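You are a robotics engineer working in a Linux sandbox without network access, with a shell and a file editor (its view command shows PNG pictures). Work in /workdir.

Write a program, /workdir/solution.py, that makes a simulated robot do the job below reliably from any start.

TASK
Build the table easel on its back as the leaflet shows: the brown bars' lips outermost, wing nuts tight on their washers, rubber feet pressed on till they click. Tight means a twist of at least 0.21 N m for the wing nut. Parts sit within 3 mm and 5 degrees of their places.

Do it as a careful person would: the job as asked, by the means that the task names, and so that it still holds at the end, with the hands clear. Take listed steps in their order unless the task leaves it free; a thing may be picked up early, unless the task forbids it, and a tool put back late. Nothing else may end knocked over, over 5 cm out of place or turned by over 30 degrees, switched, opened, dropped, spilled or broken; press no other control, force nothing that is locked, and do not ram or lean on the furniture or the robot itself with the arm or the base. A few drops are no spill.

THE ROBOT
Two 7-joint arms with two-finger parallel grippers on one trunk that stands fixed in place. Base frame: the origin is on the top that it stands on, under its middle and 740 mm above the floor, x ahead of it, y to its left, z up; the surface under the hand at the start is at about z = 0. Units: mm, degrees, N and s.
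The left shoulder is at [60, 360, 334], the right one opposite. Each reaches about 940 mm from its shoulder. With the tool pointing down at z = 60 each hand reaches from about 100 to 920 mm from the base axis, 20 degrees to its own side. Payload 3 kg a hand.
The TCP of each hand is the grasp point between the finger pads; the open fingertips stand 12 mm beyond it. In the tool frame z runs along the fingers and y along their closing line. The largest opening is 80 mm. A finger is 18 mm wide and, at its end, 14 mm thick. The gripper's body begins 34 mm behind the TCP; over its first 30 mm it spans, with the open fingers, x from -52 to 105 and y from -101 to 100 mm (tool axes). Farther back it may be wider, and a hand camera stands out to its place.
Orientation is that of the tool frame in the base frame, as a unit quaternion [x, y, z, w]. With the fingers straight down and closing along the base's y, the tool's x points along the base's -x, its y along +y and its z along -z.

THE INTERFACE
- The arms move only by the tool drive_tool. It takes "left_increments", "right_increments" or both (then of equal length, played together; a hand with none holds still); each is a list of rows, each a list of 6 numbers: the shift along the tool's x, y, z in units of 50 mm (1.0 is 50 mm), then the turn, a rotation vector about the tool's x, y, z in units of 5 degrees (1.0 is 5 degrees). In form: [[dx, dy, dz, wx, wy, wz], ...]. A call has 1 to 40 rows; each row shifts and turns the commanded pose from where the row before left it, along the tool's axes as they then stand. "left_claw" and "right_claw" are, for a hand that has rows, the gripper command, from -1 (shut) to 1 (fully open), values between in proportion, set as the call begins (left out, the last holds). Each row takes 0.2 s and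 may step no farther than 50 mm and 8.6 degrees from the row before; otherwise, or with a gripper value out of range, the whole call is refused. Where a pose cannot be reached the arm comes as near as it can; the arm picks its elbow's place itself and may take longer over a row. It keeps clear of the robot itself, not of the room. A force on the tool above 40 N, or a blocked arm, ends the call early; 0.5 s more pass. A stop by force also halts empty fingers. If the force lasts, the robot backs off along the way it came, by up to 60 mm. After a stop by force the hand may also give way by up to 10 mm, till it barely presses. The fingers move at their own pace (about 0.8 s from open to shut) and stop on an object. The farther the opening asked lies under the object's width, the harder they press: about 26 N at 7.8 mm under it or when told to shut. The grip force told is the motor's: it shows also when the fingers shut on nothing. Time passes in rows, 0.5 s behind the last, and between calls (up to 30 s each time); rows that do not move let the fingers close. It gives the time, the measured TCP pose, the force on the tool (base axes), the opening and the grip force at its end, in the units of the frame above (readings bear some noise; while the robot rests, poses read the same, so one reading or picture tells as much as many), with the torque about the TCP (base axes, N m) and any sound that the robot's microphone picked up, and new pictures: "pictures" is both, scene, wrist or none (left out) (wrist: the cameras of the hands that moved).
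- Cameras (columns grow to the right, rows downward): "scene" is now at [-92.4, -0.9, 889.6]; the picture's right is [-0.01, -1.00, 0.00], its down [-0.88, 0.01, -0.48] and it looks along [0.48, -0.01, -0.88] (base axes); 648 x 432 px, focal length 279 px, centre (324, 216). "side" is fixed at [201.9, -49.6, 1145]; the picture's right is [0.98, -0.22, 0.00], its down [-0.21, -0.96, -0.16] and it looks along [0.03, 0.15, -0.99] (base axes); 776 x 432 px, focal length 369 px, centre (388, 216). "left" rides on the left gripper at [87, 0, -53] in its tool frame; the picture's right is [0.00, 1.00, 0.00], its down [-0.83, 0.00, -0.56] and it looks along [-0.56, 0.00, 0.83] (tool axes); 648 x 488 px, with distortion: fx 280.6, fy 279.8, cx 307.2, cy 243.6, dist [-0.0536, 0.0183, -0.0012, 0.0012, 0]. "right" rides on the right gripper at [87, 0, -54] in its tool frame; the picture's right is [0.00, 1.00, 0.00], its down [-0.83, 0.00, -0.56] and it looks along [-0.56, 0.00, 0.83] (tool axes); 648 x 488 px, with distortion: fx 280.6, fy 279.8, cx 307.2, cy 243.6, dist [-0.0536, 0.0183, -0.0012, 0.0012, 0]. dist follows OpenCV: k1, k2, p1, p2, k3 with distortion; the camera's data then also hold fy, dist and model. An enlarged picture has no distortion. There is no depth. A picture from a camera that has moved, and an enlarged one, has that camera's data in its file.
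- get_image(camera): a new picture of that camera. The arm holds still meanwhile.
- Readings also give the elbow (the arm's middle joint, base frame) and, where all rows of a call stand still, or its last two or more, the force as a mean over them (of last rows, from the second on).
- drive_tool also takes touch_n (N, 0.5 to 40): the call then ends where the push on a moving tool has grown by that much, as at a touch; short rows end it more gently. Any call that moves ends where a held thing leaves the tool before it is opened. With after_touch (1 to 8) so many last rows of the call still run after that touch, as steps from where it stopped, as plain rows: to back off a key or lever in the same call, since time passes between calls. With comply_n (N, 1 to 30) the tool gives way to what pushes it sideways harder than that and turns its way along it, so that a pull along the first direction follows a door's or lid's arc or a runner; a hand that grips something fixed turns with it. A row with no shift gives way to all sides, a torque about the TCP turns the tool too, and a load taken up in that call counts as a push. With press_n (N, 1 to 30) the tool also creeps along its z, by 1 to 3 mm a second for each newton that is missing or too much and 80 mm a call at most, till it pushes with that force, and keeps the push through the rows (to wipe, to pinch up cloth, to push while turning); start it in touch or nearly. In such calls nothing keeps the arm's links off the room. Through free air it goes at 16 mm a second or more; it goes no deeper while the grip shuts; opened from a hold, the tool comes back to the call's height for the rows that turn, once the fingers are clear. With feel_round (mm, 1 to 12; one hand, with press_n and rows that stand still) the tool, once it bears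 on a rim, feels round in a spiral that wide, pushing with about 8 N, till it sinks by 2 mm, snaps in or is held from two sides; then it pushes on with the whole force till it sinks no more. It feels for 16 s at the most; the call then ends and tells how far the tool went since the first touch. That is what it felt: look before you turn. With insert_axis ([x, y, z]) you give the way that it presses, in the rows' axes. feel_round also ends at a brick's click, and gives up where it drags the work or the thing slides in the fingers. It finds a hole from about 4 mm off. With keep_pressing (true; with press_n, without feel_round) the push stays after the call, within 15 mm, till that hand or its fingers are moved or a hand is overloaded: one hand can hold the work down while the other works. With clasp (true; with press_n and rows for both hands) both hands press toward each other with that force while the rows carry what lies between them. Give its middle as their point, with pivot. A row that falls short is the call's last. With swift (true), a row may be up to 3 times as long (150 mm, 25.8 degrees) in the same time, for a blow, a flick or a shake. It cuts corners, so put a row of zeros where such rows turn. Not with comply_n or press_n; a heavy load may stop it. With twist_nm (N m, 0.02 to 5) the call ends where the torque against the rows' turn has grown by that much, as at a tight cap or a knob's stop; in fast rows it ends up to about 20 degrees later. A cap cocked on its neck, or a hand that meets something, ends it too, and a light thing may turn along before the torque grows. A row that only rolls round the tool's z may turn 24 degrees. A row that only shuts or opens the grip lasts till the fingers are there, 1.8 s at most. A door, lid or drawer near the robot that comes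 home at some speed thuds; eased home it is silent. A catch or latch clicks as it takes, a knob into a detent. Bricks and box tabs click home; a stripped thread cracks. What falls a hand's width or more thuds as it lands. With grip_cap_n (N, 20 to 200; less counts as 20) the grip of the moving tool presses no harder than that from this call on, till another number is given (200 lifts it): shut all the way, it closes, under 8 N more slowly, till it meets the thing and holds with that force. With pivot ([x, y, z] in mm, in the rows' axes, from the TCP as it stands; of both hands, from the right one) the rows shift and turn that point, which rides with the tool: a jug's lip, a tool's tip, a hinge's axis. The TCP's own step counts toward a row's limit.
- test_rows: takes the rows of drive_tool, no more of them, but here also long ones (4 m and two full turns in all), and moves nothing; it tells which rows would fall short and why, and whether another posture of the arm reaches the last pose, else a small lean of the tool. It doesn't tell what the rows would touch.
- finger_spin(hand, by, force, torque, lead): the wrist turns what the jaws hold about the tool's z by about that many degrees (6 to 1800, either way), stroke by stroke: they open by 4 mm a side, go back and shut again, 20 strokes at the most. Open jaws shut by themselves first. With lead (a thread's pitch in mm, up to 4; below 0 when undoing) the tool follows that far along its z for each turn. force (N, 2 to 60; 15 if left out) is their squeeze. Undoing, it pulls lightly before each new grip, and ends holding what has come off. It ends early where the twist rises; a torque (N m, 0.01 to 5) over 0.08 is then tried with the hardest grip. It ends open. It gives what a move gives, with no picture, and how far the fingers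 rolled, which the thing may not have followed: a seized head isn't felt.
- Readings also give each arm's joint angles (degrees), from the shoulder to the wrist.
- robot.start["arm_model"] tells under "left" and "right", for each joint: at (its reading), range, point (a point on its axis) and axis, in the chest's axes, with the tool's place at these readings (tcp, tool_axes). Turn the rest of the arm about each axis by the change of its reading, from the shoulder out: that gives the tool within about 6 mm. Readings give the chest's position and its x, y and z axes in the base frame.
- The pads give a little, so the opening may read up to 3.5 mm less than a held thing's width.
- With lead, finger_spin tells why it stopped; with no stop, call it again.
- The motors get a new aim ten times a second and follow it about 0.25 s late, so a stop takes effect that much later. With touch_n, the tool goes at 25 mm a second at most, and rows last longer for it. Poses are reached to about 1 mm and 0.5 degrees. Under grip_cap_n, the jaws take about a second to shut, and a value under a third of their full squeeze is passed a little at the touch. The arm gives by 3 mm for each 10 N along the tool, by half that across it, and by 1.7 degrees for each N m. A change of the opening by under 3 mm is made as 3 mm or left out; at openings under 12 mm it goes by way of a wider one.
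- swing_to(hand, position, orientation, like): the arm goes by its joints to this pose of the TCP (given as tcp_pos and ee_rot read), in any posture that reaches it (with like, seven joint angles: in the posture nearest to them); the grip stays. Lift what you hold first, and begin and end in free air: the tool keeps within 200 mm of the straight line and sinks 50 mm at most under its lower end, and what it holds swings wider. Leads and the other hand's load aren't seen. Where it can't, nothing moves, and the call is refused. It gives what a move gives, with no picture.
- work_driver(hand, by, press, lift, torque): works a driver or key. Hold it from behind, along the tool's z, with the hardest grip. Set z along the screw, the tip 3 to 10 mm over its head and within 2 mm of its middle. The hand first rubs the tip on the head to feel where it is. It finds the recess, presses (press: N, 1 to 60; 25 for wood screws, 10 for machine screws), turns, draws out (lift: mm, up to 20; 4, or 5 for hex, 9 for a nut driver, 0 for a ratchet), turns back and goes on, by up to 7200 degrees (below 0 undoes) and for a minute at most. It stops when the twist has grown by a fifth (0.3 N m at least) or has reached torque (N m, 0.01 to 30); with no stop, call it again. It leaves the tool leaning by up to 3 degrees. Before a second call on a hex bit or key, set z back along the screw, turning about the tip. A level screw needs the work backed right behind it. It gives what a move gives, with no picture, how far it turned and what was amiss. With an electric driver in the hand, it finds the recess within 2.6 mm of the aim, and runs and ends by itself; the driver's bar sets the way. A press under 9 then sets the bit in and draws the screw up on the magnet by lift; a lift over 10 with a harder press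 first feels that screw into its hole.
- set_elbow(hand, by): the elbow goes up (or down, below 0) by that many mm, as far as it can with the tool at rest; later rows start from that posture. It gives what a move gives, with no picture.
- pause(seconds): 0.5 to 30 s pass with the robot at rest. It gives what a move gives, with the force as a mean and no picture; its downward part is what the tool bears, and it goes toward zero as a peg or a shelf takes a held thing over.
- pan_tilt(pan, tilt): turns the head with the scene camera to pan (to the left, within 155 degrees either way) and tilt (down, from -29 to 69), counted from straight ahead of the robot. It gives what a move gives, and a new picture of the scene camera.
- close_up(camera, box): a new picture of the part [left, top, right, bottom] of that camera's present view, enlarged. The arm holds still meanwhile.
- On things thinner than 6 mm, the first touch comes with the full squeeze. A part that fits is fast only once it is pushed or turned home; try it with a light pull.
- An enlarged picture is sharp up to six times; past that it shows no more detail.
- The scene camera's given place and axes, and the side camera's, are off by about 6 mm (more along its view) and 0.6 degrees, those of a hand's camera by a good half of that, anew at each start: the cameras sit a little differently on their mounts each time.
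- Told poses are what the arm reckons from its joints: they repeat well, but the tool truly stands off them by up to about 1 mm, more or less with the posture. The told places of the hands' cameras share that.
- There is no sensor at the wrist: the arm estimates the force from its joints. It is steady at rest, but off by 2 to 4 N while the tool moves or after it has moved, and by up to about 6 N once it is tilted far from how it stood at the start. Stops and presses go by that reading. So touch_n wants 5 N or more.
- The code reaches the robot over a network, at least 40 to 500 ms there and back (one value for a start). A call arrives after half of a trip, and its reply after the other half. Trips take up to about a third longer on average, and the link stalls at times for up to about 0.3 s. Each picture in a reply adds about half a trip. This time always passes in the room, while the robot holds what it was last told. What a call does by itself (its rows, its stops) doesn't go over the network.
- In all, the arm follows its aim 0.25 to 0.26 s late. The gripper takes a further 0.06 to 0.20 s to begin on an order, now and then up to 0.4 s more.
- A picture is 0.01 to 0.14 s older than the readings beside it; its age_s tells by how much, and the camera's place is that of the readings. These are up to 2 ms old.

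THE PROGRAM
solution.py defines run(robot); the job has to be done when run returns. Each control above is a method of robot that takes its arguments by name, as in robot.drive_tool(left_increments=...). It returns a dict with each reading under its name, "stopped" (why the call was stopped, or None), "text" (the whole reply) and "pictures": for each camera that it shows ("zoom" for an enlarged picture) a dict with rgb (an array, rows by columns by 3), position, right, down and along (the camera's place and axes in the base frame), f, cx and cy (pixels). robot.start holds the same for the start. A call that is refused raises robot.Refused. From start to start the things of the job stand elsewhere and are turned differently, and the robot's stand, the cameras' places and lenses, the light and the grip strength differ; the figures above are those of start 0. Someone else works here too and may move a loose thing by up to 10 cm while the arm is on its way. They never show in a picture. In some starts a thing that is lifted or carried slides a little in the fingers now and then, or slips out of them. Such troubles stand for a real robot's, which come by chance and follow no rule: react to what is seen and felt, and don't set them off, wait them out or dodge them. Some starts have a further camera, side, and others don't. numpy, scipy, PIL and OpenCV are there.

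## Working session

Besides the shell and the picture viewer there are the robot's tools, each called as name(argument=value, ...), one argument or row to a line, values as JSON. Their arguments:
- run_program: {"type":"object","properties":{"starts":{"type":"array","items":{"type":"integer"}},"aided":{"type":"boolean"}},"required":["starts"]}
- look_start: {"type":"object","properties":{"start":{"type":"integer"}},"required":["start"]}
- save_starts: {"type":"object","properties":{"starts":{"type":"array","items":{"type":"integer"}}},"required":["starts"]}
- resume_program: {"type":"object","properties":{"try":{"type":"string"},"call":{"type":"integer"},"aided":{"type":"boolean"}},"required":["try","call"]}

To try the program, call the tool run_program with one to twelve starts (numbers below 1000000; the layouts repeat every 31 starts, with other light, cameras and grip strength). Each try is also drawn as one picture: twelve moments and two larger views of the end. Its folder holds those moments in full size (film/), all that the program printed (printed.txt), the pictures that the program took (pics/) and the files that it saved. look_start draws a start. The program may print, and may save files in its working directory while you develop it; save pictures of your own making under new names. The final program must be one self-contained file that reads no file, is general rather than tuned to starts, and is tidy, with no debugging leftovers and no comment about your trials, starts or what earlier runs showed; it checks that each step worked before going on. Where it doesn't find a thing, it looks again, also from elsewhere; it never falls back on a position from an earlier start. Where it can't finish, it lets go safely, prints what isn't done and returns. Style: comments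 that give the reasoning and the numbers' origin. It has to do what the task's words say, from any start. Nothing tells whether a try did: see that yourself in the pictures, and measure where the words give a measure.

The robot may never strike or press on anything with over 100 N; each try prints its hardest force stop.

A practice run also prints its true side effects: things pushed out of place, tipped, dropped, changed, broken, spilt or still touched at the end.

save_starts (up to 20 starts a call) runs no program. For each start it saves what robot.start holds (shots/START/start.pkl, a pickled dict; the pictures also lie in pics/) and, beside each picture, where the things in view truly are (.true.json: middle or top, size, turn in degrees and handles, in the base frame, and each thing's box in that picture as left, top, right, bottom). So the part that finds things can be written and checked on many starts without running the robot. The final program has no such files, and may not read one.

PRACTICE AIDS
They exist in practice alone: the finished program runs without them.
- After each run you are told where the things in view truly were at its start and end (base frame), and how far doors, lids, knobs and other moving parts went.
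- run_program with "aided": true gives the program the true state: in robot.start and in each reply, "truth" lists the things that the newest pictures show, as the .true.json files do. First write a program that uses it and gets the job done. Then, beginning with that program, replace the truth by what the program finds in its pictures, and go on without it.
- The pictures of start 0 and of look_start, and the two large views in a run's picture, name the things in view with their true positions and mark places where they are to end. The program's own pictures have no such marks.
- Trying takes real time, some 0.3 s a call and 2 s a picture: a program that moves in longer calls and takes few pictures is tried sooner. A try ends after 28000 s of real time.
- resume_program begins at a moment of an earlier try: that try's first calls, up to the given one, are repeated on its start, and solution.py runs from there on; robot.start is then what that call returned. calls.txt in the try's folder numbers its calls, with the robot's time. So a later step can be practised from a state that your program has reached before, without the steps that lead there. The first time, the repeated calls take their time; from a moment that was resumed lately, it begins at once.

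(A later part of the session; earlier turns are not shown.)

```bash
cd /workdir; cat src/j_job.py
```

```text
# ---------------------------------------------------------------- the job

def label(hand, load):
    """A key that is the same where a part sits alike in the same hand."""
    return hand, None if load is None else (load.T.round(1) + 0.0).tobytes()


def plain_offers(kind):
    """As Job.offers, for a part that has first been set down where it is easily taken."""
    return [list(itertools.product(HANDS, sample_loads(kind)))]


class Job(Handler):
    def __init__(self, robot):
        link = Link(robot)
        super().__init__(link, Bench(link))
        self.done = 0           # how many of the steps are

    def find(self, kind):
        """The loose parts of a kind, the surest first; if none is known, the whole table is looked over again."""
        if not self.bench.of_kind(kind):
            self.bench.survey()
        parts = self.bench.of_kind(kind)
        if not parts:
            raise Trouble(f"no {kind} is to be seen")
        return [part for part in parts if part.sure] or sorted(parts, key=lambda part: -part.score)

    @property
    def frame(self):
        return self.find("frame")[0]

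    def site(self, index=None, F=None, without=()):
        """The room as it will be at a step, with the easel at F."""
        index, F = self.done if index is None else index, self.frame.T if F is None else F
        used_up = {step.kind for step in STEPS[self.done:index + 1]} - {step.kind for step in STEPS[index + 1:]}
        loose = self.bench.space(*without, *[part for part in self.bench.parts if part.kind in used_up | {"frame"}])
        return Site(F, loose, loose.plus(easel(index).at(F)))

    def offers(self, kind):
        """For each loose part of a kind, the plainest ways in which it can sit in a hand, as (hand, load)."""
        step, space, found = next(step for step in STEPS if step.kind == kind), self.bench.space(self.frame), []
        for part in self.find(kind) if self.bench.of_kind(kind) else ():
            picks = {}
            for pick in self.picks(part, lambda hand, load: step.suits(load) and label(hand, load) not in picks, space):
                picks[label(pick.plan.hand, part.at(pick.grasp.held))] = pick
                if len(picks) == 5:
                    break
            found.append([(pick.plan.hand, part.at(pick.grasp.held)) for pick in picks.values()
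                          if pick.cost < min(pick.cost for pick in picks.values()) + 2.5] or plain_offers(kind)[0])
        return found or plain_offers(kind)

    def lasts(self, F, most, limit, offers, quorum):
        """How many of the coming steps, up to most, can be done with the easel at F and no more awkwardly than limit.

        quorum is all or any: with which of the parts that are on offer a step has to be possible.
        """
        def able(hand, load):
            if label(hand, load) not in known:
                way = step.way(site, hand, load)
                known[label(hand, load)] = way and max(plan.cost for plan in way if plan) < limit
            return known[label(hand, load)]

        for count, step in enumerate(STEPS[self.done:self.done + most]):
            site, known = self.site(self.done + count, F), {}
            if not quorum(any(itertools.starmap(able, offer)) for offer in offers(step.kind)):
                return count
        return most

    def workplaces(self):
        """Free poses for the easel, from the middle of the strip that both arms reach outward."""
        space, shape, yaw_now = self.bench.space(self.frame), easel(self.done), heading(self.frame.T[:, 0])
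        outline = np.vstack([shape.cloud[::3] * (1, 1, 0) + step for step in lathe([(12, 0)], sides=4)])
        spots = sorted(itertools.product(range(200, 480, 25), range(-600, 440, 40), range(0, 360, 30)),
                       key=lambda s: abs(s[0] - 305) / 60 + abs(s[1]) / 100 + abs(wrap(s[2] - yaw_now)) / 200)
        # The finished easel must leave room for a hand at each small part that still has to be taken up.
        middle = shift(350)
        finished = Space().plus(easel(len(STEPS)).at(middle), 6)
        tools = [[pick.grasp.tool for pick in itertools.islice(self.picks(part, space=space), 8)]
                 for part in self.bench.parts if part.kind in ("washer", "nut", "foot")]
        for x, y, yaw in spots:
            T = flat(x, y, 0, yaw)
            if (space.headroom(T, outline)[0] >= 0 and self.bench.on_table(carry(T, outline))
                    and all(any(finished.takes(middle @ inv(T) @ raised(tool, 1), 30) for tool in some) for some in tools if some)):
                yield T

    def make_room(self, stuck):
        """Move the easel, if the work is stuck or cannot go on where it lies, to where the most steps can be done."""
        step, left, now = STEPS[self.done], len(STEPS) - self.done, self.frame.T
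        stage = sum(other.stage == step.stage for other in STEPS[self.done:])
        # Before a stage begins all of it should be possible; later the next step will do.
        wanted = stage if STEPS[self.done - 1].stage != step.stage else 1
        offers = lru_cache(None)(self.offers)
        here = self.lasts(now, wanted, 5, offers, all if step.kind == "washer" else any)
        if here == wanted and not stuck:
            return
        least = 0 if stuck else here
        for limit, *terms in ((2.5, offers, all), (4.5, offers, any), (MOST_AWKWARD, offers, any), (MOST_AWKWARD, plain_offers, any)):
            places, best = [], least
            for F in itertools.islice(self.workplaces(), 400):
                count = self.lasts(F, left, limit, *terms) if norm(untwist(inv(now) @ F)) > 25 else 0
                if count > max(best - 2, least):
                    # It will be set down a few mm off, and that must not matter.
                    for off in (4, -4):
                        count = self.lasts(shift(off, off) @ F, count, limit + 1, *terms)
                    places += [(count, F)] * (count > least)
                    best = max(best, count)
                if best >= min(left, stage + 6) or sum(count >= stage for count, _ in places) > 5:
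                    break
            if self.move(self.frame, [F for _, F in sorted(places, key=lambda place: -place[0])]) or here:
                return
        raise Trouble("no place was found for the easel")

    def deliveries(self, step, part):
        """(pick, way) for the picks after which the same hand can do the step."""
        site, ways = self.site(without=[part]), {}

        def way(hand, load):
            if label(hand, load) not in ways:
                ways[label(hand, load)] = step.way(site, hand, load)
            return ways[label(hand, load)]

        return ((pick, way(pick.plan.hand, part.at(pick.grasp.held))) for pick in self.picks(part, way))

    def improve(self, step, part, goal):
        """Bring a part that cannot be used as it lies one move nearer to that. Tells whether it did."""
        near = (goal + part.middle) / 2 + (80, 0, 0)
        if part.rolled:
            return self.topple(part) or self.move(part, self.free_poses(part, near, [turn("x", roll_of(part.T))]),
                                                  lambda T: self.sweep_plan(part.at(T)))
        if self.move(part, self.free_poses(part, near), lambda T: any(self.deliveries(step, part.at(T)))):
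            return True
        # One that lies on its side in a cramped place first has to come out of there as it lies.
        return lean(part.T) > 30 and self.move(part, self.free_poses(part, near, [part.T]), lambda T: any(self.picks(part.at(T))))

    def uncover(self, part):
        """Move a loose neighbour that keeps the hands off a part. Tells whether there was one."""
        for other in sorted(self.bench.parts, key=lambda other: norm(other.middle - part.middle)):
            if (other is not part and other.kind not in ("frame", "board") and other.sure
                    and norm(other.middle - part.middle) < other.shape.radius + part.shape.radius + 60
                    and any(self.picks(part, space=self.bench.space(other), firm=False))):
                spots = self.free_poses(other, other.middle, [other.T] if lean(other.T) > 30 else None)
                if self.move(other, (T for T in spots if norm(T[:3, 3] - part.middle) > other.shape.radius + part.shape.radius + 90)):
                    return True
        return False

    def fetch(self, step):
        """Take up a part for the step, and give the way to do it. A part that lies badly is first set down better."""
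        for _ in range(5):
            goal = carry(self.frame.T, np.mean(next(iter(step.adds.values()))[0][0], 0))
            parts = sorted(self.find(step.kind), key=lambda part: norm(part.middle - goal))
            for part in parts:
                options = list(itertools.islice(self.deliveries(step, part), 4))
                if options:
                    pick, way = min(options, key=lambda o: o[0].cost + o[1].plan.cost + self.whim())
                    note("fetch", step.name, pick.plan.hand, part.middle, "costs %.1f %.1f %.1f" % (pick.grasp.cost, pick.plan.cost, way.plan.cost))  #DBG
                    self.take(pick)
                    return way
            if not any(self.improve(step, part, goal) for part in parts):
                free = self.bench.space(self.frame)
                if any(any(self.picks(part, space=free, firm=firm)) for part in parts for firm in (True, False)):
                    self.make_room(True)
                elif not any(map(self.uncover, parts)):
                    break
        raise Trouble(f"no {step.kind} could be reached", parts[0].middle)

    def recover(self, trouble):
        """Get both hands up, look again where things may have changed, and set down what the hands carry."""
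        for arm in self.arms.values():
            arm.aim, arm.anchored = arm.pose, False
            if arm.load is None and arm.aim[2, 3] < LOW:
                arm.let_go(8)
            with suppress(Trouble):     # as far as it gets will do
                arm.go(at_least(arm.aim, LOW + 14), step=10)
        if trouble.point is not None:
            self.bench.search(trouble.point)
        for arm in self.arms.values():
            if arm.load is not None:
                self.put_aside(arm)

    def do(self, step):
        self.make_room(self.tries == 4)     # a step that has failed so often is tried in another place
        if step.kind:
            way = self.fetch(step)
        else:
            ways = [step.way(self.site(), hand, None) for hand in HANDS]
            way = min(filter(None, ways), key=lambda way: way.plan.cost + way.holder.cost + self.whim(), default=None)
            if not way:
                raise Trouble("there was no room to turn a nut")
        step.carry_out(self, way)
        self.done += 1
        if step.kind:
            self.bench.kit[step.kind] -= 1
        self.frame.shape = self.bench.shapes["frame"] = easel(self.done)

    def build(self):
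        """Do the steps in order. Each gets eight tries; gives the trouble that stopped the work, if one did."""
        trouble = None
        while self.done < len(STEPS) and self.tries < 8:
            try:
                if trouble:
                    self.recover(trouble)
                if self.bench.table is None:
                    self.bench.survey()
                note("STEP", STEPS[self.done].name)  #DBG
                self.do(STEPS[self.done])
                trouble, self.tries = None, 0
            except Trouble as caught:
                note("TROUBLE", caught)  #DBG
                trouble, self.tries = caught, self.tries + 1
        return trouble

    def stand_back(self):
        for action in (lambda: self.recover(Trouble("")), *[lambda a=arm: a.park(self.bench.space()) for arm in self.arms.values()]):
            try:
                action()
            except Trouble as trouble:
                print(f"While standing back, {trouble}.")


def run(robot):
    job = Job(robot)
    trouble = job.build()
    job.stand_back()
    if trouble:
        print(f"Stopped because {trouble}. Not done:", ", ".join(step.name for step in STEPS[job.done:]))
    else:
        print("The easel is built.")
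    note("RESULT", job.done, len(STEPS), trouble)  #DBG
```

```bash
cd /workdir; cat src/d_view.py
```

```text
# ---------------------------------------------------------------- pictures

def ramp(value, low, high):
    return np.clip((value - low) / (high - low), 0, 1)


def disc(radius):
    return cv2.getStructuringElement(cv2.MORPH_ELLIPSE, (2 * int(radius) + 1,) * 2)


def stencil(shape, outlines, grow=0):
    """A mask with the hull of each set of (row, column) points filled in."""
    mask = np.zeros(shape, np.uint8)
    for points in outlines:
        hull = cv2.convexHull((np.clip(points[:, ::-1], -1e4, 1e4) * 8).round().astype(np.int32))
        cv2.fillConvexPoly(mask, hull, 1, shift=3)
    return cv2.dilate(mask, disc(grow)) if grow else mask


def sample(image, pixels):
    grid = np.asarray(pixels, np.float32).reshape(len(pixels), -1, 2)
    found = cv2.remap(np.asarray(image, np.float32), grid, None, cv2.INTER_LINEAR, borderMode=cv2.BORDER_REPLICATE)
    return found.reshape(np.shape(pixels)[:-1] + image.shape[2:])


def tints(rgb):
    """Red and blue against green, as logarithms, so that shade does not change them."""
    log = np.log(rgb + 8.0)
    return log[..., 0] - log[..., 1], log[..., 2] - log[..., 1], log[..., 1]


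def mat_colour(rgb):
    """The tints of the green mat in this camera: the yardstick for its colour cast."""
    red, blue, light = tints(cv2.blur(rgb, (5, 5)).astype(np.float32))
    green = (red + blue < -0.15) & (red < -0.04) & (blue < 0.03)
    if green.mean() < 0.03:
        return None
    return np.array([np.median(tint[green]) for tint in (red, blue, light)])


MOUNT = shift(86.65, 0, -53) @ turn("y", -34.18) @ turn("z", 90)       # where a hand's camera is told to sit


class View:
    """An enlarged picture from a hand's camera, with the camera's pose and the hand that hides part of it."""

    def __init__(self, picture, tcp, opening, mount, mat, load):
        self.rgb = picture["rgb"][..., :3].astype(np.float32)
        self.size = np.array(self.rgb.shape[1::-1])
        # The camera's data count from a pixel's corner, OpenCV from its middle.
        self.f, self.centre = picture["f"], np.array([picture["cx"], picture["cy"]]) - 0.5
        # The camera's axes are given in more digits than the tool's; its place strays from the tool's by 1 mm.
        self.tool = shift(*tcp)
        axes = np.c_[picture["right"], picture["down"], picture["along"]]
        self.tool[:3, :3] = Rotation.from_matrix(axes @ MOUNT[:3, :3].T).as_matrix()
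        self.T, self.opening, self.mat = self.tool @ mount, opening, mat
        self.hide(load)
        self.known, self.blob = [], None    # what else is known to lie there; points on the table that outline what is sought
        self.inked = lru_cache(None)(lambda name: self.ink(cv2.GaussianBlur(self.rgb, (0, 0), 0.8), name))

    def hide(self, load):
        """Say what the hand holds, if that counts as in the way."""
        self.hiders = [carry(self.tool, solid) for solid in hand_solids(self.opening) + (load.solids if load else [])]

    def project(self, points):
        p = carry(inv(self.T), points)
        return p[..., :2] / np.maximum(p[..., 2:], 1) * self.f + self.centre

    def ground(self, pixels, z):
        """Where the rays through these pixels meet the level z."""
        slope = (np.asarray(pixels, float) - self.centre) / self.f
        rays = np.concatenate([slope, np.ones_like(slope[..., :1])], -1) @ self.T[:3, :3].T
        return self.T[:3, 3] + rays * (z - self.T[2, 3]) / np.minimum(rays[..., 2:], -1e-3)

    def inside(self, pixels, margin=2):
        return ((pixels >= margin) & (pixels <= self.size - 1 - margin)).all(-1)

    def ink(self, rgb, name):
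        """How surely (0 to 1) each colour is of this kind, judged against the mat's."""
        red, blue, light = (tint - base for tint, base in zip(tints(rgb), self.mat))
        warmth = red - blue
        if name in ("wood", "brass"):       # both have far more red than blue, but brass is yellower
            yellow = ramp(-red - blue, -0.12, 0.08)
            return ramp(warmth, 0.25, 0.45) * (yellow if name == "brass" else 1 - yellow)
        if name == "warm":                  # brass from afar, blurred with the blue board
            return ramp(warmth, 0.1, 0.3)
        if name == "mat":
            return ramp(-red, -0.2, -0.1) * ramp(-abs(blue), -0.25, -0.15)
        if name == "board":
            return ramp(-warmth, 0.2, 0.35)
        if name == "black":
            return ramp(red, 0.06, 0.16) * ramp(-abs(warmth - 0.05), -0.32, -0.2) * ramp(-light, 0.1, 0.35)
        # Steel is neutral, and brighter than the mat unless it mirrors the hand; "grey" allows for that.
        neutral = ramp(red, 0.02, 0.12) * ramp(-abs(warmth), -0.32, -0.2)
        return neutral * (ramp(light, -0.1, 0.15) if name == "steel" else ramp(light, -0.9, -0.6))

    def paint(self, solids, grow=0):
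        """The mask of these convex solids (corners in the base frame)."""
        return stencil(self.size[::-1], [self.project(corners)[:, ::-1] for corners in solids], grow)


def hidden(eye, points, faces):
    """Which points lie behind or within the convex solid with these faces, as seen from eye."""
    at_eye = faces[:, :3] @ eye + faces[:, 3]
    rate = (points - eye) @ faces[:, :3].T
    with np.errstate(divide="ignore", invalid="ignore"):
        crossing = -at_eye / rate
    enters = np.where(rate < 0, crossing, 0).max(1)
    leaves = np.where(rate > 0, crossing, 1).min(1)
    return np.minimum(leaves, 1) > enters


def find_edges(view, shape, T, reach):
    """Look across each visible edge of the shape at T, up to reach mm either way.

    Gives the numbers of the shape's points, the pixels where their edges were found, the edges' normals in the
    picture, the mm for each pixel there, and a weight from 0 to 1 for each find.
    """
    eye = carry(inv(T), view.T[:3, 3])
    sight = eye - shape.point
    front_a, front_b = (sight * shape.face_a).sum(1) > 0, (sight * shape.face_b).sum(1) > 0
    ring = shape.solid < 0
    # Besides the outline, a flat top shows against its own flanks, which get less light.
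    crease = shape.brim & front_a & front_b
    keep = np.flatnonzero(np.where(ring, front_a, front_a != front_b) | crease)
    points = carry(T, shape.point[keep])
    pixels = view.project(points)
    scale = carry(inv(view.T), points)[:, 2] / view.f
    seen = view.inside(pixels, 4) & (scale > 0)
    for index, faces in enumerate(shape.faces):
        own = (shape.solid[keep] == index) | (ring[keep] & (index == 0))
        seen &= own | ~hidden(eye, shape.point[keep], faces + (0, 0, 0, -0.15))
    for corners in view.hiders:
        seen &= ~hidden(view.T[:3, 3], points, ConvexHull(corners).equations)
    keep, points, pixels, scale = keep[seen], points[seen], pixels[seen], scale[seen]
    if len(keep) < 3:
        return keep[:0], pixels[:0], pixels[:0], scale[:0], scale[:0]
    along = view.project(points + 0.1 * shape.along[keep] @ T[:3, :3].T) - pixels
    along /= norm(along)[:, None] + 1e-9
    normal = along[:, ::-1] * (1, -1)
    level = (ring | shape.brim)[keep]
    outward = np.where(level[:, None], shape.face_b[keep], shape.face_a[keep] + shape.face_b[keep])
    outward = view.project(points + 0.1 * outward @ T[:3, :3].T) - pixels
    normal *= np.sign((normal * outward).sum(1) + 1e-12)[:, None]

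    stride = np.maximum(reach / scale / 12, 0.6)[:, None]
    steps = np.arange(-15, 16)
    lines = pixels[:, None] + (steps * stride)[..., None] * normal[:, None]
    profile = sum(sample(view.rgb, lines + k * (stride * along)[:, None]) for k in (-1.2, 0, 1.2)) / 3
    before, after = profile[:, :-6], profile[:, 6:]
    contrast = norm(profile[:, 4:-2] - profile[:, 2:-4]) / (norm(profile[:, 3:-3]) + 60)
    # The part's own colour should end at its edge; a hole is darker than what surrounds it.
    darker = np.log((before.sum(-1) + 30) / (after.sum(-1) + 30))
    right_way = np.full(contrast.shape, 0.5)
    for ink in set(shape.ink[keep]) - {"rim"}:
        rows = shape.ink[keep] == ink
        if ink == "hole":
            right_way[rows] = ramp(np.where(ring[keep][rows, None], darker[rows], -darker[rows]), 0, 0.3)
        elif ink == "pale":
            right_way[rows] = view.ink(before[rows], "wood") * np.maximum(ramp(darker[rows], 0, 0.3), 1 - view.ink(after[rows], "wood"))
        else:
            own = view.ink(before[rows], ink)
            ends = np.maximum(own - view.ink(after[rows], ink), 0) * ~crease[keep][rows, None]
            right_way[rows] = np.maximum(ends, own * ramp(darker[rows], 0, 0.4) * shape.brim[keep][rows, None])
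    distance = abs(steps[3:-3]) * stride * scale[:, None] / np.maximum(reach, 1.5 * scale[:, None])
    merit = np.sqrt(contrast) * (0.1 + right_way) * np.exp(-distance ** 2 / 2) * (distance <= 1.01)
    rows = np.arange(len(keep))
    best = np.clip(merit.argmax(1), 1, merit.shape[1] - 2)
    for _ in range(2):
        best = np.clip(best - 1 + contrast[rows[:, None], best[:, None] + (-1, 0, 1)].argmax(1), 1, merit.shape[1] - 2)
    low, mid, high = (contrast[rows, best + k] for k in (-1, 0, 1))
    offset = steps[3:-3][best] + np.clip((high - low) / np.maximum(2 * (2 * mid - low - high), 1e-6), -0.5, 0.5)
    weight = ramp(mid, 0.015, 0.06) * (0.1 + 0.9 * ramp(right_way[rows, best], 0, 0.5))
    return keep, pixels + offset[:, None] * stride * normal, normal, scale, weight


ON_TABLE = np.array([30, 30, 0, 0, 0, 30.0])


def fit(view, shape, T, give=ON_TABLE, reaches=(5, 3, 1.5, 0.8), axes=np.eye(3)):
    """Move the shape from T till its edges lie on the picture's.

    give: how far it may be off along and about the axes (mm, degrees; 0 holds it).
    Gives the pose, and the share of its visible edges that were found in place.
    """
    start, change = T, np.zeros(6)
    pivot = shift(*T[:3, 3])
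    pivot[:3, :3] = axes

    def moved(v):
        return pivot @ twist(v) @ inv(pivot) @ start

    for reach in reaches:
        seen, found, normal, scale, weight = find_edges(view, shape, T, reach)
        if len(seen) < 8:
            return T, 0.0

        def miss(v):
            return ((view.project(carry(moved(v), shape.point[seen])) - found) * normal).sum(1) * scale

        error = miss(change)
        slope = np.stack([(miss(change + 0.01 * unit) - error) / 0.01 * size if size else 0 * error
                          for unit, size in zip(np.eye(6), give)], 1)
        now = np.divide(change, give, out=np.zeros(6), where=np.array(give) > 0)
        step = np.zeros(6)
        for width in (1.0, 0.6, 0.4, 0.4):
            # Neighbouring edge points err alike, so each counts as uncertain by 0.4 mm.
            trust = weight / (1 + ((error + slope @ step) / np.maximum(width * reach / 2, scale / 2)) ** 2) ** 2 / 0.4 ** 2
            step = -np.linalg.solve((slope.T * trust) @ slope + np.eye(6), (slope.T * trust) @ error + now)
        change = change + step * give
        T = moved(change)
    in_place = ramp(weight, 0, 0.6) * (abs(error + slope @ step) < np.maximum(0.6, 1.1 * scale))
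    # A stick's long sides fit wherever it is along its length, so its ends and holes have to fit as well.
    across = shape.slender & (abs(shape.along[seen, 0]) < 0.75)
    return T, float(min(in_place.mean(), in_place[across].mean() + 0.15 if across.sum() > 5 else 1))


# Straight edges of the pad at +y that its camera sees, as (one end, other end, way out of the pad), with
# y counted from the gripping face: two borders with the finger's white shell, and the pad's two ends.
PAD_EDGES = np.array([[(8.6, 9.65, 9), (9, 9.5, -4), (0, 1, 0)], [(7, 8.1, -5.7), (-7, 8.1, -5.7), (0, 1, 0)],
                      [(7.9, 2, 10.67), (7.9, 6.5, 10.67), (0, 0, 1)], [(-8.8, 2, -5.17), (-8.8, 6, -5.25), (0, 0, -1)]])


def seat_camera(views):
    """How a hand's camera truly sits, from pictures of its own pads; and the share of their edges found."""
    def edges(view):
        lines = PAD_EDGES + np.outer((1, 1, 0), (0, view.opening / 2, 0))
        a, b, out = np.concatenate([lines, lines * (1, -1, 1)]).repeat(8, 0).transpose(1, 0, 2)
        points = a + (b - a) * np.resize(np.linspace(0, 1, 8), len(a))[:, None]
        return [carry(inv(MOUNT), p) for p in (points, points + 0.01 * (b - a), points + out)]

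    def pixels(view, points):
        return points[..., :2] / points[..., 2:] * view.f + view.centre

    # First the shift that has dark within the edges and light beyond them.
    ticks = np.arange(-9, 9.1, 0.75)
    trials = np.array(list(itertools.product(ticks, ticks, 2 * ticks)))
    points, _, out = (p[::2] - trials[:, None] for p in edges(views[0]))
    light = np.log(views[0].rgb.sum(-1) + 30)
    step = sample(light, pixels(views[0], out)) - sample(light, pixels(views[0], 2 * points - out))
    change = np.r_[trials[np.minimum(step, 0.6).mean(1).argmax()], 0, 0, 0]
    for reach in (2, 1.2, 0.8):
        finds, weights = [], []
        for view in views:
            points = edges(view)
            at, along, out = (pixels(view, carry(inv(twist(change)), p)) for p in points)
            normal = (along - at)[:, ::-1] * (1, -1) / norm(along - at)[:, None]
            normal *= np.sign((normal * (out - at)).sum(1))[:, None]
            scale = points[0][:, 2:] / view.f
            steps = np.linspace(-reach, reach, 25) / scale
            profile = sample(view.rgb, at[:, None] + steps[..., None] * normal[:, None]).sum(-1)
            rise = ndimage.gaussian_filter1d(profile, 1.2, order=1, mode="nearest")
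            peak = np.maximum(rise - 0.6 * rise.max(1, keepdims=True), 1e-9)
            found = at + ((peak * steps).sum(1) / peak.sum(1))[:, None] * normal
            finds.append((view, points[0], found, normal * scale))
            weights.append(ramp(rise.max(1) * 12 / reach, 20, 60) * view.inside(at, 5))

        def misses(v):
            return np.array([((pixels(view, carry(inv(twist(v)), points)) - found) * normal).sum(1)
                             for view, points, found, normal in finds])

        # The camera may be off by several mm but only 0.25 degrees; an edge point is sure to 0.25 mm.
        change = least_squares(lambda v: np.r_[(misses(v) * weights).ravel() / 0.25, v / (9, 9, 9, 0.25, 0.25, 0.25)],
                               change, loss="soft_l1").x
    return MOUNT @ twist(change), float(np.mean((abs(misses(change)) < 0.25) & (np.array(weights) > 0.3)))


def slide(image, inside, beside, blind=0):
    """Where the mask inside best covers the image's ink while the mask beside stays off it: score, cell.

    A blind cell counts as a fair match on both sides, so that what is seen decides.
    """
    within, around = image * (1 - blind) + 0.6 * blind, image * (1 - blind) + 0.05 * blind
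    kernel = np.dstack([inside / max(inside.sum(), 1), beside / -max(float(beside.sum()), 1)])
    scores = cv2.matchTemplate(np.dstack([within, around]).astype(np.float32), kernel.astype(np.float32), cv2.TM_CCORR)
    return float(scores.max()), np.array(np.unravel_index(scores.argmax(), scores.shape))


def spot(view, shape, poses, reach):
    """Slide the shape's outline, in each pose, up to reach mm over the table. Gives (score, pose) for each."""
    level = carry(poses[0], shape.corners)[:, 2].mean()
    shadows = np.array([view.ground(view.project(carry(T, shape.corners)), level)[:, :2] for T in poses])
    low, high = shadows.min((0, 1)), shadows.max((0, 1))
    cell = max((high - low).max() / 80, reach / 100)
    size, spare = ((high - low) / cell).astype(int) + 10, int(reach / cell)
    grid = np.dstack([*np.indices(size + 2 * spare) - 5 - spare, np.zeros(size + 2 * spare)]) * cell + (*low, level)
    pixels = view.project(grid)
    width = (int(np.clip(np.median(norm(pixels[1:] - pixels[:-1])), 1, 15)),) * 2
    image = sample(cv2.blur(view.inked(shape.colour), width), pixels)
    blind = (~view.inside(pixels) | (sample(view.paint(view.hiders), pixels) > 0)).astype(np.float32)
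    if shape.colour == "wood":      # an end may lie under the robot's white plinth, behind a leaflet or on other wood
        blind = np.maximum(blind, sample(np.maximum(cv2.blur(view.inked("steel"), width), view.paint(view.known)), pixels))
    if view.blob is not None:       # a neighbour of the same colour counts for less
        image *= 0.55 + 0.45 * stencil(image.shape, [(view.blob[:, :2] - grid[0, 0, :2]) / cell], 4 / cell)
    found = []
    for T, shadow in zip(poses, shadows):
        inside = stencil(size, np.split((shadow - low) / cell + 5, np.cumsum([len(s) for s in shape.solids])[:-1]))
        score, at = slide(image, inside, cv2.dilate(inside, disc(3)) - inside, blind)
        found.append((score, shift(*(at - spare) * cell) @ T))
    return found


def bedded(shape, T, beds):
    """A stick's pose once it has settled on the map of heights beds, where its middle is lowest."""
    way = flat(*carry(T, shape.middle)[:2], 0, heading(T[:, 0]))
    x = np.linspace(-1, 1, 60) * (shape.radius - 8)
    under = beds.height(carry(way, np.outer(x, (1, 0, 0))))
    rise, pitch = min(((under + np.tan(np.radians(pitch)) * x).max() + abs(pitch) / 100, pitch) for pitch in np.arange(-20, 20.1, 0.5))
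    return way @ shift(z=rise) @ turn("y", pitch) @ shape.resting(turn("x", roll_of(T)))


def refine(view, shape, T, give):
    """As fit, from a rough pose; a stick is tried from three places along its length, and may lean if it is off the mat."""
    size = min(shape.radius / 8, 5)
    if shape.slender and carry(T, shape.middle)[2] > carry(shape.resting(turn("x", roll_of(T))), shape.middle)[2] + 1:
        give = give + (0, 0, 2, 1, 1, 0)
    return max((fit(view, shape, T @ shift(x), give, (size, size * 0.6, size * 0.4, 0.7))
                for x in ((0, -6, 6) if shape.slender else (0,))), key=lambda fitted: fitted[1])


Sighting = namedtuple("Sighting", "score kind T")


def identify(view, shapes, point, reach, beds):
    """Which of the shapes (by kind) best explains the picture near point (on what it rests on), and how it lies.

    The score is 1 for a flawless match.
    """
    best = Sighting(0, None, None)
    for rank, (kind, shape) in itertools.product(range(4), shapes.items()):
        if rank >= len(RESTS[kind]) or (rank and kind in WOOD and best.score > 0.76):
            continue
        rest = shape.resting(RESTS[kind][rank])
        round_ = kind in ("washer", "foot") and lean(rest) % 180 < 1
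        yaws = np.arange(0, 360, 360 if round_ else 3 if shape.radius > 40 else 10)
        found = spot(view, shape, [flat(*point, yaw) @ rest for yaw in yaws], reach)
        scores = np.array([score for score, _ in found])
        # Many parts have nearly the same outline end for end; their edges and holes decide.
        for index in {scores.argmax(), (scores - (abs(wrap(yaws - yaws[scores.argmax()])) < 150)).argmax()}:
            outline, T = found[index]
            if outline > max(0.35, 2 * best.score - 1):
                for _ in range(2 * shape.slender):
                    if abs(bedded(shape, T, beds) - T).max() > 0.5:
                        outline, T = spot(view, shape, [bedded(shape, T, beds)], 20)[0]
                T, support = refine(view, shape, T, ON_TABLE * (1, 1, 1, 1, 1, not round_))
                note("   try", kind, round(lean(rest)), "%.2f %.2f" % (outline, support), level=2)  #DBG
                best = max(best, Sighting((outline + support) / 2, kind, T), key=lambda s: s.score)
    return best


CLUE_INKS = {"board": "board", "wood": "wood", "brass": "warm", "black": "black", "grey": "steel"}


def clues(view, known):
    """Blobs of a part's colour on the mat or the board, other than these solids: (colour, mask), largest first."""
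    masked = view.paint(known, 3) | view.paint(view.hiders, 4)
    ground = np.maximum(view.inked("mat"), view.inked("board"))
    found = []
    for ink in CLUE_INKS:
        mask = cv2.morphologyEx((view.inked(CLUE_INKS[ink]) > 0.5) * (1 - masked), cv2.MORPH_OPEN, disc(1))
        labels, _ = ndimage.label(mask, np.ones((3, 3)))
        for index in np.flatnonzero(np.bincount(labels.ravel())[1:] >= 14) + 1:
            blob = (labels == index).astype(np.uint8)
            around = (cv2.dilate(blob, disc(5)) > cv2.dilate(blob, disc(2))) & (masked == 0)
            if around.any() and ground[around].mean() > 0.55:
                found.append((ink, blob))
    return sorted(found, key=lambda clue: -int(clue[1].sum()))
```

```bash
cd /workdir; cat lg sp; cat ex/log.py; ls runs | tail -15; for s in 214 211 205; do echo == $s; grep -E "STEP|TROUBLE|RESULT" runs/*034*$s*/log.txt | cut -c1-110 | awk '{printf "%s | ", $0} END {print ""}' | sed 's/  */ /g' | cut -c1-2500; done
```

```text
#!/bin/bash
# lg RUN START from to [width]
awk -v a=$3 -v b=$4 '$1>=a && $1<=b' runs/$1_start$2/log.txt | grep -v " tent \|calibrate\| stroke .* None " | sed -e 's/  */ /g; s/\[ /[/g; s/ \]/]/g; s/\. / /g; s/\.\]/]/g; s/stopped in row.*measured one/STOP/; s/\(\.[0-9][0-9]\)[0-9]*/\1/g' | cut -c1-${5:-150}
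#!/bin/bash
# sp RUN START from to [width]
awk -v a=$3 -v b=$4 '$1>=a && $1<=b' runs/$1_start$2/spy.txt | sed -e "s/_increments//; s/drive_tool //; s/'//g; s/the commanded pose is now the measured one//; s/[a-z]* joints allow a turn about the tools z of: \[[^]]*\]//; s/, /,/g; s/\.0\([],]\)/\1/g" | cut -c1-${5:-230}

import pickle,time,traceback
np.set_printoptions(precision=2,suppress=True,linewidth=200)
LOG=open('log.txt','w'); VIEWS=[]; STATE=dict(n=0,t=0,truth=[],level=1)
def note(*a,level=1):
    if level<=STATE['level']: print('%d %.0f'%(STATE['n'],STATE['t']),*a,file=LOG,flush=True)
def tag(view,name,**k):
    VIEWS.append(dict(name=name,n=view.n,tool=view.tool,T=view.T,opening=view.opening,mat=view.mat,f=view.f,centre=view.centre,hiders=list(view.hiders),known=view.known,blob=view.blob,**k))
_init=View.__init__
def _new(self,*a): _init(self,*a); self.n=STATE['n']
View.__init__=_new
class Spy:
    def __init__(s,r): s.r=r; s.start=r.start; s.Refused=r.Refused; s.f=open('spy.txt','w'); STATE['truth']+=r.start.get('truth',[])
    def __getattr__(s,name):
        def f(**k):
            short={a:('%dx'%len(b) if 'increments' in a else np.round(b,2).tolist() if isinstance(b,(list,float)) else b) for a,b in k.items()}
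            try: r=getattr(s.r,name)(**k)
            except s.r.Refused as e:
                STATE['n']+=1; print(STATE['n'],name,short,'REFUSED',e,file=s.f,flush=True); raise
            STATE['n']+=1; STATE['t']=r.get('t',STATE['t']); STATE['truth']+=r.get('truth',[])
            h=[h for h in HANDS if any(h in str(x) for x in list(k)+[k.get('hand'),k.get('camera')])]
            extra=[l for l in r['text'].split('\n') if not l.startswith(('left_','right_','t:','chest','head pan'))]
            print(STATE['n'],'%.1f'%STATE['t'],name,short,*['| %s p%s F%s M%s o%s q%s'%(x[0],r.get(x+'_tcp_pos'),r.get(x+'_force'),r.get(x+'_wrist_torque'),r.get(x+'_opening'),np.round(r.get(x+'_joint angles',[])).astype(int).tolist()) for x in h],' / '.join(extra)[:400] if name!='close_up' else '',file=s.f,flush=True)
            return r
        return f
_sv=Bench.survey
def _survey(self):
    _sv(self)
    if 'extra' not in STATE: STATE['extra']=dict(parts=[(p.kind,p.T.copy(),p.score) for p in self.parts],heights=self.room.heights[::4,::4].copy(),tall=self.room.tall,table=self.table[::4,::4].copy())
Bench.survey=_survey
_run=globals().get('run')
def run(robot):
    t=time.process_time()
    try: (globals().get('main') or _run)(Spy(robot))
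    except Exception: note(traceback.format_exc())
    note('END cpu %.0f'%(time.process_time()-t))
    pickle.dump(dict(views=VIEWS,truth=STATE['truth'],extra=STATE.get('extra')),open('views.pkl','wb')); print('\n'*3000)
033_start183
033_start184
033_start185
034_start187
034_start191
034_start192
034_start194
034_start196
034_start198
034_start199
034_start200
034_start201
034_start205
034_start211
034_start214
== 214
47 48 STEP mast | 71 79 STEP first leg | 78 99 TROUBLE something was in the fingers' way | 88 114 STEP first leg | 117 158 TROUBLE a part slipped out of the fingers | 127 173 STEP first leg | 154 212 STEP second leg | 176 246 STEP ledge | 201 282 STEP top bar | 251 366 STEP washer 1 | 291 465 STEP washer 2 | 319 496 STEP washer 3 | 354 543 STEP washer 4 | 385 575 TROUBLE the left arm found no way | 385 575 STEP washer 4 | 409 598 TROUBLE the left arm found no way | 409 598 STEP washer 4 | 434 626 TROUBLE the left arm found no way | 434 626 STEP washer 4 | 458 649 TROUBLE the left arm found no way | 458 649 STEP washer 4 | 506 729 TROUBLE the left arm found no way | 506 729 STEP washer 4 | 535 766 STEP nut 1 | 553 814 TROUBLE a part slipped out of the fingers | 572 833 STEP nut 1 | 577 849 TROUBLE the nut had been moved | 577 849 STEP nut 1 | 645 978 TROUBLE the nut 1 would not go over its stud | 653 989 STEP nut 1 | 663 1031 TROUBLE the frame does not sit in the fingers as it should | 690 1056 STEP nut 1 | 754 1189 TROUBLE the nut 1 is not on its stud | 773 1227 STEP nut 1 | 864 1422 TROUBLE the nut 1 would not go over its stud | 872 1434 STEP nut 1 | 963 1609 TROUBLE the nut 1 would not go over its stud | 971 1625 STEP nut 1 | 1065 1802 TROUBLE the nut 1 would not go over its stud | 1074 1818 RESULT 9 19 the nut 1 would not go over its stud | 
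== 211
49 67 STEP mast | 111 179 STEP first leg | 123 202 TROUBLE the fingers did not close on the part as they should | 133 218 STEP first leg | 164 274 STEP second leg | 241 411 STEP ledge | 261 447 STEP top bar | 281 487 STEP washer 1 | 329 601 STEP washer 2 | 359 641 TROUBLE the left arm fell short or met something | 375 666 STEP washer 2 | 405 714 STEP washer 3 | 433 764 STEP washer 4 | 470 818 STEP nut 1 | 517 918 STEP tightening nut 1 | 576 1076 STEP nut 2 | 611 1144 STEP tightening nut 2 | 669 1299 STEP nut 3 | 725 1446 STEP tightening nut 3 | 729 1452 TROUBLE the frame was not where it had been | 736 1462 STEP tightening nut 3 | 740 1471 TROUBLE the frame was not where it had been | 748 1479 STEP tightening nut 3 | 752 1489 TROUBLE the frame was not where it had been | 760 1497 STEP tightening nut 3 | 822 1655 STEP nut 4 | 834 1676 TROUBLE the nut had been moved | 836 1680 STEP nut 4 | 840 1685 TROUBLE the nut lies otherwise than it seemed | 842 1688 STEP nut 4 | 870 1726 STEP tightening nut 4 | 933 1888 STEP foot 1 | 933 1888 TROUBLE no foot could be reached | 945 1934 STEP foot 1 | 982 2026 TROUBLE the foot 1 has slid too far in the fingers | 991 2038 STEP foot 1 | 1054 2156 STEP foot 2 | 1078 2242 TROUBLE the foot had been moved | 1080 2245 STEP foot 2 | 1108 2311 TROUBLE the foot had been moved | 1109 2313 STEP foot 2 | 1132 2384 TROUBLE the foot had been moved | 1134 2387 STEP foot 2 | 1166 2457 TROUBLE the foot had been moved | 1167 2459 STEP foot 2 | 1190 2530 TROUBLE the foot had been moved | 1192 2533 STEP foot 2 | 1222 2598 TROUBLE the foot had been moved | 1223 2600 STEP foot 2 | 1255 2698 TROUBLE the foot had been moved | 1255 2698 STEP foot 2 | 1278 2759 TROUBLE the foot had been moved | 1280 2767 RESULT 18 19 the foot had been moved | 
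== 205
42 68 STEP mast | 81 150 TROUBLE the mast did not stay in its place | 81 150 STEP mast | 86 166 TROUBLE the mast was not where it had been | 93 185 STEP mast | 134 249 STEP first leg | 159 296 STEP second leg | 190 351 STEP ledge | 195 366 TROUBLE the ledge lies otherwise than it seemed | 195 366 STEP ledge | 227 431 TROUBLE the frame was not where it had been | 248 475 STEP ledge | 273 527 STEP top bar | 298 578 STEP washer 1 | 322 622 STEP washer 2 | 344 654 STEP washer 3 | 369 698 STEP washer 4 | 390 734 STEP nut 1 | 413 775 STEP tightening nut 1 | 473 928 STEP nut 2 | 498 971 STEP tightening nut 2 | 558 1144 STEP nut 3 | 618 1295 TROUBLE a part slipped out of the fingers | 626 1306 STEP nut 3 | 649 1346 STEP tightening nut 3 | 654 1360 TROUBLE the frame was not where it had been | 663 1369 STEP tightening nut 3 | 667 1381 TROUBLE the frame was not where it had been | 675 1390 STEP tightening nut 3 | 679 1401 TROUBLE the frame was not where it had been | 688 1410 STEP tightening nut 3 | 692 1422 TROUBLE the frame was not where it had been | 700 1431 STEP tightening nut 3 | 735 1511 TROUBLE the frame was not where it had been | 742 1520 STEP tightening nut 3 | 799 1676 STEP nut 4 | 811 1699 TROUBLE the nut lies otherwise than it seemed | 811 1699 STEP nut 4 | 824 1724 TROUBLE the fingers did not close on the part as they should | 835 1740 STEP nut 4 | 883 1824 STEP tightening nut 4 | 888 1841 TROUBLE the frame was not where it had been | 895 1850 STEP tightening nut 4 | 955 2015 STEP foot 1 | 1067 2318 TROUBLE no foot could be reached | 1073 2326 STEP foot 1 | 1131 2440 STEP foot 2 | 1155 2496 TROUBLE the left arm fell short or met something | 1174 2521 STEP foot 2 | 1241 2662 RESULT 19 19 None | 
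```

```bash
cd /workdir; ./lg 034 214 354 410 170; echo ...; ./lg 034 214 506 665 170; ./sp 034 214 380 392 200
```

```text
354 543 on stud washer 3 [0.43 0.05 0.73 0 0 0] 1.00
354 543 STEP washer 4
354 543 fetch washer 4 left [238.64 -348.21 17.8] costs 2.5 0.6 0.1
385 575 TROUBLE the left arm found no way
385 575 STEP washer 4
385 575 fetch washer 4 left [238.64 -348.21 17.8] costs 2.5 0.6 0.1
409 598 TROUBLE the left arm found no way
409 598 STEP washer 4
409 598 fetch washer 4 left [238.64 -348.21 17.8] costs 2.5 0.6 0.1
...
506 729 TROUBLE the left arm found no way
506 729 STEP washer 4
506 729 fetch washer 4 left [238.64 -348.21 17.8] costs 4.0 0.6 0.1
510 738 seen ['washer'] [239 -348 18] 15 washer 0.9 0 [242.26 -348.46 17] 0
513 742 grip 16.5 13.5 20.5 [0.04 -0.84 1.48]
521 751 in hand washer [0.23 0.04 0.07 -0.12 -1.07 -0] 0.98
522 751 stud [-0.4 -0.36] 0.95
529 761 depth 8.30 7.47
531 762 in hand washer [0.23 0.02 0.06 -0.08 -0.81 0] 0.90
535 766 on stud washer 4 [-0.09 -0.02 0.63 0 0 0] 1.00
535 766 STEP nut 1
535 766 fetch nut 1 left [127.95 -140.21 8.85] costs 0.0 0.4 0.2
539 776 seen ['nut'] [128 -140 9] 15 nut 0.86 0 [131.24 -140.66 -0] 0
542 780 grip 12.5 8.5 15.5 [-0.54 0.26 -0.7]
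546 790 in hand nut [0.57 -0.47 0.03 1.01 1.54 2.54] 0.63
547 790 stud [0.41 -0.76] 0.73
550 794 depth 2.30 4.39
551 795 depth 1.10 4.39
552 812 felt [5.71 0.02 2.3]
553 814 TROUBLE a part slipped out of the fingers
561 828 seen ['frame'] [291 44 10] 101 frame 0.78 0 [289.79 41.44 0] 0
563 828 seen ['foot'] [258 -19 10] 15 foot 0.44 87 [255.07 -24.26 8.05] 2
564 828 seen ['foot'] [271 -128 10] 13 foot 0.96 0 [270.04 -128.79 0] 0
571 833 seen ['foot'] [381 -248 10] 14 foot 0.91 87 [370.63 -245.31 8.05] -3
572 833 seen ['nut'] [386 -191 10] 14 nut 0.8 0 [379.27 -187.16 0] 0
572 833 STEP nut 1
572 833 fetch nut 1 left [366.93 -180.46 11.35] costs 1.1 0.4 0.3
577 849 seen ['nut'] [367 -180 11] 15 nut 0.62 0 [379.84 -186.64 -0] 0
577 849 TROUBLE the nut had been moved
577 849 STEP nut 1
577 849 fetch nut 1 left [379.27 -187.16 8.85] costs 0.0 0.2 0.3
581 854 seen ['nut'] [379 -187 9] 15 nut 0.88 0 [381.94 -186.4 -0] 0
584 858 grip 12.5 8.5 15.5 [0.66 0.2 -0.7]
588 862 in hand nut [0.19 -0.2 0.13 -0.2 4.14 -0.27] 0.82
589 862 stud [-0.69 -1.35] 0.50
590 862 locate frame 0.84 [1.58 0.2 0]
591 862 stud [0.48 -0.37] 0.50
592 862 locate frame 0.84 [0.01 -0.02 0]
599 871 depth -8.70 4.39
600 888 felt [-2.44 -4.08 -8.5]
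604 897 in hand nut [-0.83 -0.07 0.24 -0.14 2.54 -0.38] 0.77
605 897 stud [1.29 -0.38] 0.37
606 897 locate frame 0.66 [-1.7 5.62 0]
607 897 stud [-0.36 -0.78] 0.51
608 897 locate frame 0.66 [0 0.16 0]
615 906 depth -2.70 4.39
616 923 felt [5.2 -2.29 -2.6]
620 927 in hand nut [-0.49 0.09 0.03 -0.07 -0.13 1.93] 0.36
621 927 stud [-0.77 0.52] 0.48
622 927 locate frame 0.68 [-5.87 2.35 0]
623 927 stud [-0.26 -0.61] 0.46
624 927 locate frame 0.66 [0.04 0.12 0]
631 935 depth -2.70 4.39
632 952 felt [5.56 -2.13 -2.5]
636 956 in hand nut [-1.15 0.11 0.13 -0.11 -0.06 2.02] 0.36
637 956 stud [-0.82 -0.2] 0.51
638 956 locate frame 0.64 [-6.28 1.09 0]
639 956 stud [-0.07 -0.32] 0.44
640 956 locate frame 0.64 [0 0.06 0]
643 960 depth -2.70 4.39
644 976 felt [-1.48 -5.58 -2.2]
645 978 TROUBLE the nut 1 would not go over its stud
649 985 set down nut [0.62 0.09 -0.9]
653 989 seen ['nut'] [312 -114 9] 15 nut 0.85 0 [310.16 -115.37 -0] 0
653 989 STEP nut 1
653 989 move frame right [275 80 0] 180.0 
658 1025 locate frame 0.50 [0.35 2.88 0]
658 1025 seen ['frame'] [278 62 29] 15 frame 0.67 0 [279.03 55.33 0] 0
661 1030 grip 21.8 18.5 25.5 [-0.03 0.04 -0.3]
663 1031 in hand frame [1.37 -0.61 -0.13 -0.34 -4.07 -0.05] 0.28
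663 1031 TROUBLE the frame does not sit in the fingers as it should
380 572.1 swing_to {hand: left,position: [497.28,-226.01,237.76],orientation: [0.94,0.33,0.01,0.08],like: [52.65,32.45,0.47,88.87,1.38,49.16,-89.29]} | l p[498.1,-225.2,238.2] F[2.9,1.9,-0.4] M[-0.14,
381 swing_to {hand: left,position: [238.64,-348.21,126.61],orientation: [0.96,0.26,-0.1,0.03],like: [63.46,45.36,13.09,84.02,3.25,48.82,-79.76]} REFUSED it found no way there; nothing moved
382 574.0 swing_to {hand: left,position: [537.19,-281.14,281.78],orientation: [0.97,0.15,0.08,0.18],like: [43.15,38.06,13.22,78.96,-9.36,41.13,-104.54]} | l p[536.7,-280.9,281.7] F[1.2,2,0.5] M[-0.24,
383 swing_to {hand: left,position: [238.64,-348.21,126.61],orientation: [0.96,0.26,-0.1,0.03],like: [63.46,45.36,13.09,84.02,3.25,48.82,-79.76]} REFUSED it found no way there; nothing moved
384 575.1 swing_to {hand: left,position: [560.06,-272.86,318.26],orientation: [0.93,0.29,0.03,0.22],like: [41.65,36.93,12.58,76.22,-2.41,42.7,-94.26]} | l p[559.5,-272.5,318.6] F[4.1,1.8,2.2] M[-0.06,
385 swing_to {hand: left,position: [238.64,-348.21,126.61],orientation: [0.96,0.26,-0.1,0.03],like: [63.46,45.36,13.09,84.02,3.25,48.82,-79.76]} REFUSED it found no way there; nothing moved
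386 swing_to {hand: left,position: [238.64,-348.21,126.61],orientation: [0.96,0.26,-0.1,0.03],like: [63.46,45.36,13.09,84.02,3.25,48.82,-79.76]} REFUSED it found no way there; nothing moved
387 576.9 swing_to {hand: left,position: [496.32,-203.9,327.19],orientation: [0.92,0.38,-0.05,0.04],like: [38.61,29.38,15.54,80.01,-0.12,68.3,-83.55]} | l p[496.5,-203.7,327.6] F[2.5,0.9,-0.6] M[-0.11
388 swing_to {hand: left,position: [238.64,-348.21,126.61],orientation: [0.96,0.26,-0.1,0.03],like: [63.46,45.36,13.09,84.02,3.25,48.82,-79.76]} REFUSED it found no way there; nothing moved
389 578.1 swing_to {hand: left,position: [496.81,-157.02,217.51],orientation: [0.84,0.51,-0.18,-0.01],like: [34.65,33.16,12.92,89.27,13.87,64.91,-78.11]} | l p[496.5,-156.6,217.9] F[2.6,0.6,-0.8] M[-0
390 swing_to {hand: left,position: [238.64,-348.21,126.61],orientation: [0.96,0.26,-0.1,0.03],like: [63.46,45.36,13.09,84.02,3.25,48.82,-79.76]} REFUSED it found no way there; nothing moved
391 swing_to {hand: left,position: [238.64,-348.21,126.61],orientation: [0.96,0.26,-0.1,0.03],like: [63.46,45.36,13.09,84.02,3.25,48.82,-79.76]} REFUSED it found no way there; nothing moved
392 579.6 swing_to {hand: left,position: [535.55,-207.83,345.71],orientation: [0.72,0.65,-0.18,0.15],like: [36.65,26.1,11.77,86.88,19.89,52.07,-59.54]} | l p[535.8,-207.3,346.4] F[0.8,1.1,0.1] M[-0.14
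```

```bash
cd /workdir; ./sp 034 214 547 554 420; cat sh.py; python sh.py 034 214 546 547 588 589 591
```

```text
547 789.6 close_up {camera: left,box: [254,217,362,298]} | l pNone FNone MNone oNone q[] 
548 790.7 {left: 1x} | l p[225.8,-46.6,75.5] F[1.4,0.3,1] M[-0.03,0.12,0.08] o12.2 q[66,14,2,148,-1,18,69] 
549 792.0 {left: 3x} | l p[225.7,-46.8,65.9] F[4.5,0.6,0.4] M[-0.1,0.41,0] o12.2 q[66,15,2,148,-2,17,69] 
550 794.0 {touch_n: 7,left: 7x} | l p[225.9,-46.9,61] F[0.4,2.4,4.1] M[-0.17,0.05,-0.05] o11.6 q[66,16,2,148,-2,16,69]  / stopped in row 7 (left hand): the force on the tool changed by as much as was asked; the commanded pose now lies on the rows line,as far along as the tool got
551 795.2 {touch_n: 7,left: 4x} | l p[226.2,-46.9,62.2] F[1,1,3.5] M[0,0.12,-0.08] o11.6 q[66,16,2,148,-2,16,69]  / stopped in row 3 (left hand): the force on the tool changed by as much as was asked; the commanded pose now lies on the rows line,as far along as the tool got
552 812.1 {feel_round: 5,press_n: 8,insert_axis: [0,0,1],left: 3x} | l p[220.2,-47,61] F[-0.4,-2.1,8.4] M[-0.13,0.14,-0.03] o11.6 q[66,16,2,148,-2,15,70]  / the left tool went since the first touch: [-5.9,-0.3,-1.1]
553 813.5 {left: 6x} | l p[220.7,-44.8,91.5] F[2.9,1.4,0] M[-0.25,0.3,-0.02] o0.0 q[66,10,2,150,-1,20,69]  / stopped in row 5 (left hand): the held thing left the tool; 
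554 820.2 {left: 30x} | l p[328.9,590.2,399.6] F[0.9,3.4,-0.1] M[-0.22,-0.06,0.03] o0.0 q[11,-33,-42,130,-16,96,19] 
# python sh.py RUN START n1 n2 ... : tagged views with the fitted edges (red) ; -0 prefix shows the expected pose
from dbg import *
import sys
c=load(int(sys.argv[1]),int(sys.argv[2])); ims=[]
for a in sys.argv[3:]:
    if a.startswith('w='): continue
    n=int(a.strip('er')); D=[d for d in c['views'] if d['n']==n]; d=D[0]; v=view_of(d,c['folder']); items=[]
    for d in D:
        if 'kind' in d and 'r' not in a:
            T=d['T0'] if 'e' in a or d['T1'] is None else d['T1']
            sh=SHAPES[d['kind']] if d['kind']!='frame' else [easel(k) for k in range(20) if len(easel(k).solids)==d['count']][0]
            items.append((sh,T))
    im=overlay(v,items); cv2.putText(im,'%s %s %.2f'%(a,d['name'],d.get('score',0)),(8,28),0,.9,(0,255,255),2); ims.append(im)
w=[int(a[2:]) for a in sys.argv if a.startswith('w=')]
grid(ims,min(len(ims),3 if len(ims)!=4 else 2),w=w[0] if w else 480)Traceback (most recent call last):
  File "/workdir/sh.py", line 7, in <module>
    n=int(a.strip('er')); D=[d for d in c['views'] if d['n']==n]; d=D[0]; v=view_of(d,c['folder']); items=[]
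                                                                            ~~~~~~~^^^^^^^^^^^^^^^
  File "/workdir/dbg.py", line 33, in view_of
    v=View.__new__(View); v.rgb=cv2.imread(pic_of(d,folder))[...,::-1].astype(np.float32); v.size=np.array(v.rgb.shape[1::-1])
                                           ~~~~~~^^^^^^^^^^
  File "/workdir/dbg.py", line 27, in pic_of
    return pic_index(folder)[d['n']]
           ~~~~~~~~~~~~~~~~~^^^^^^^^
KeyError: 546
```

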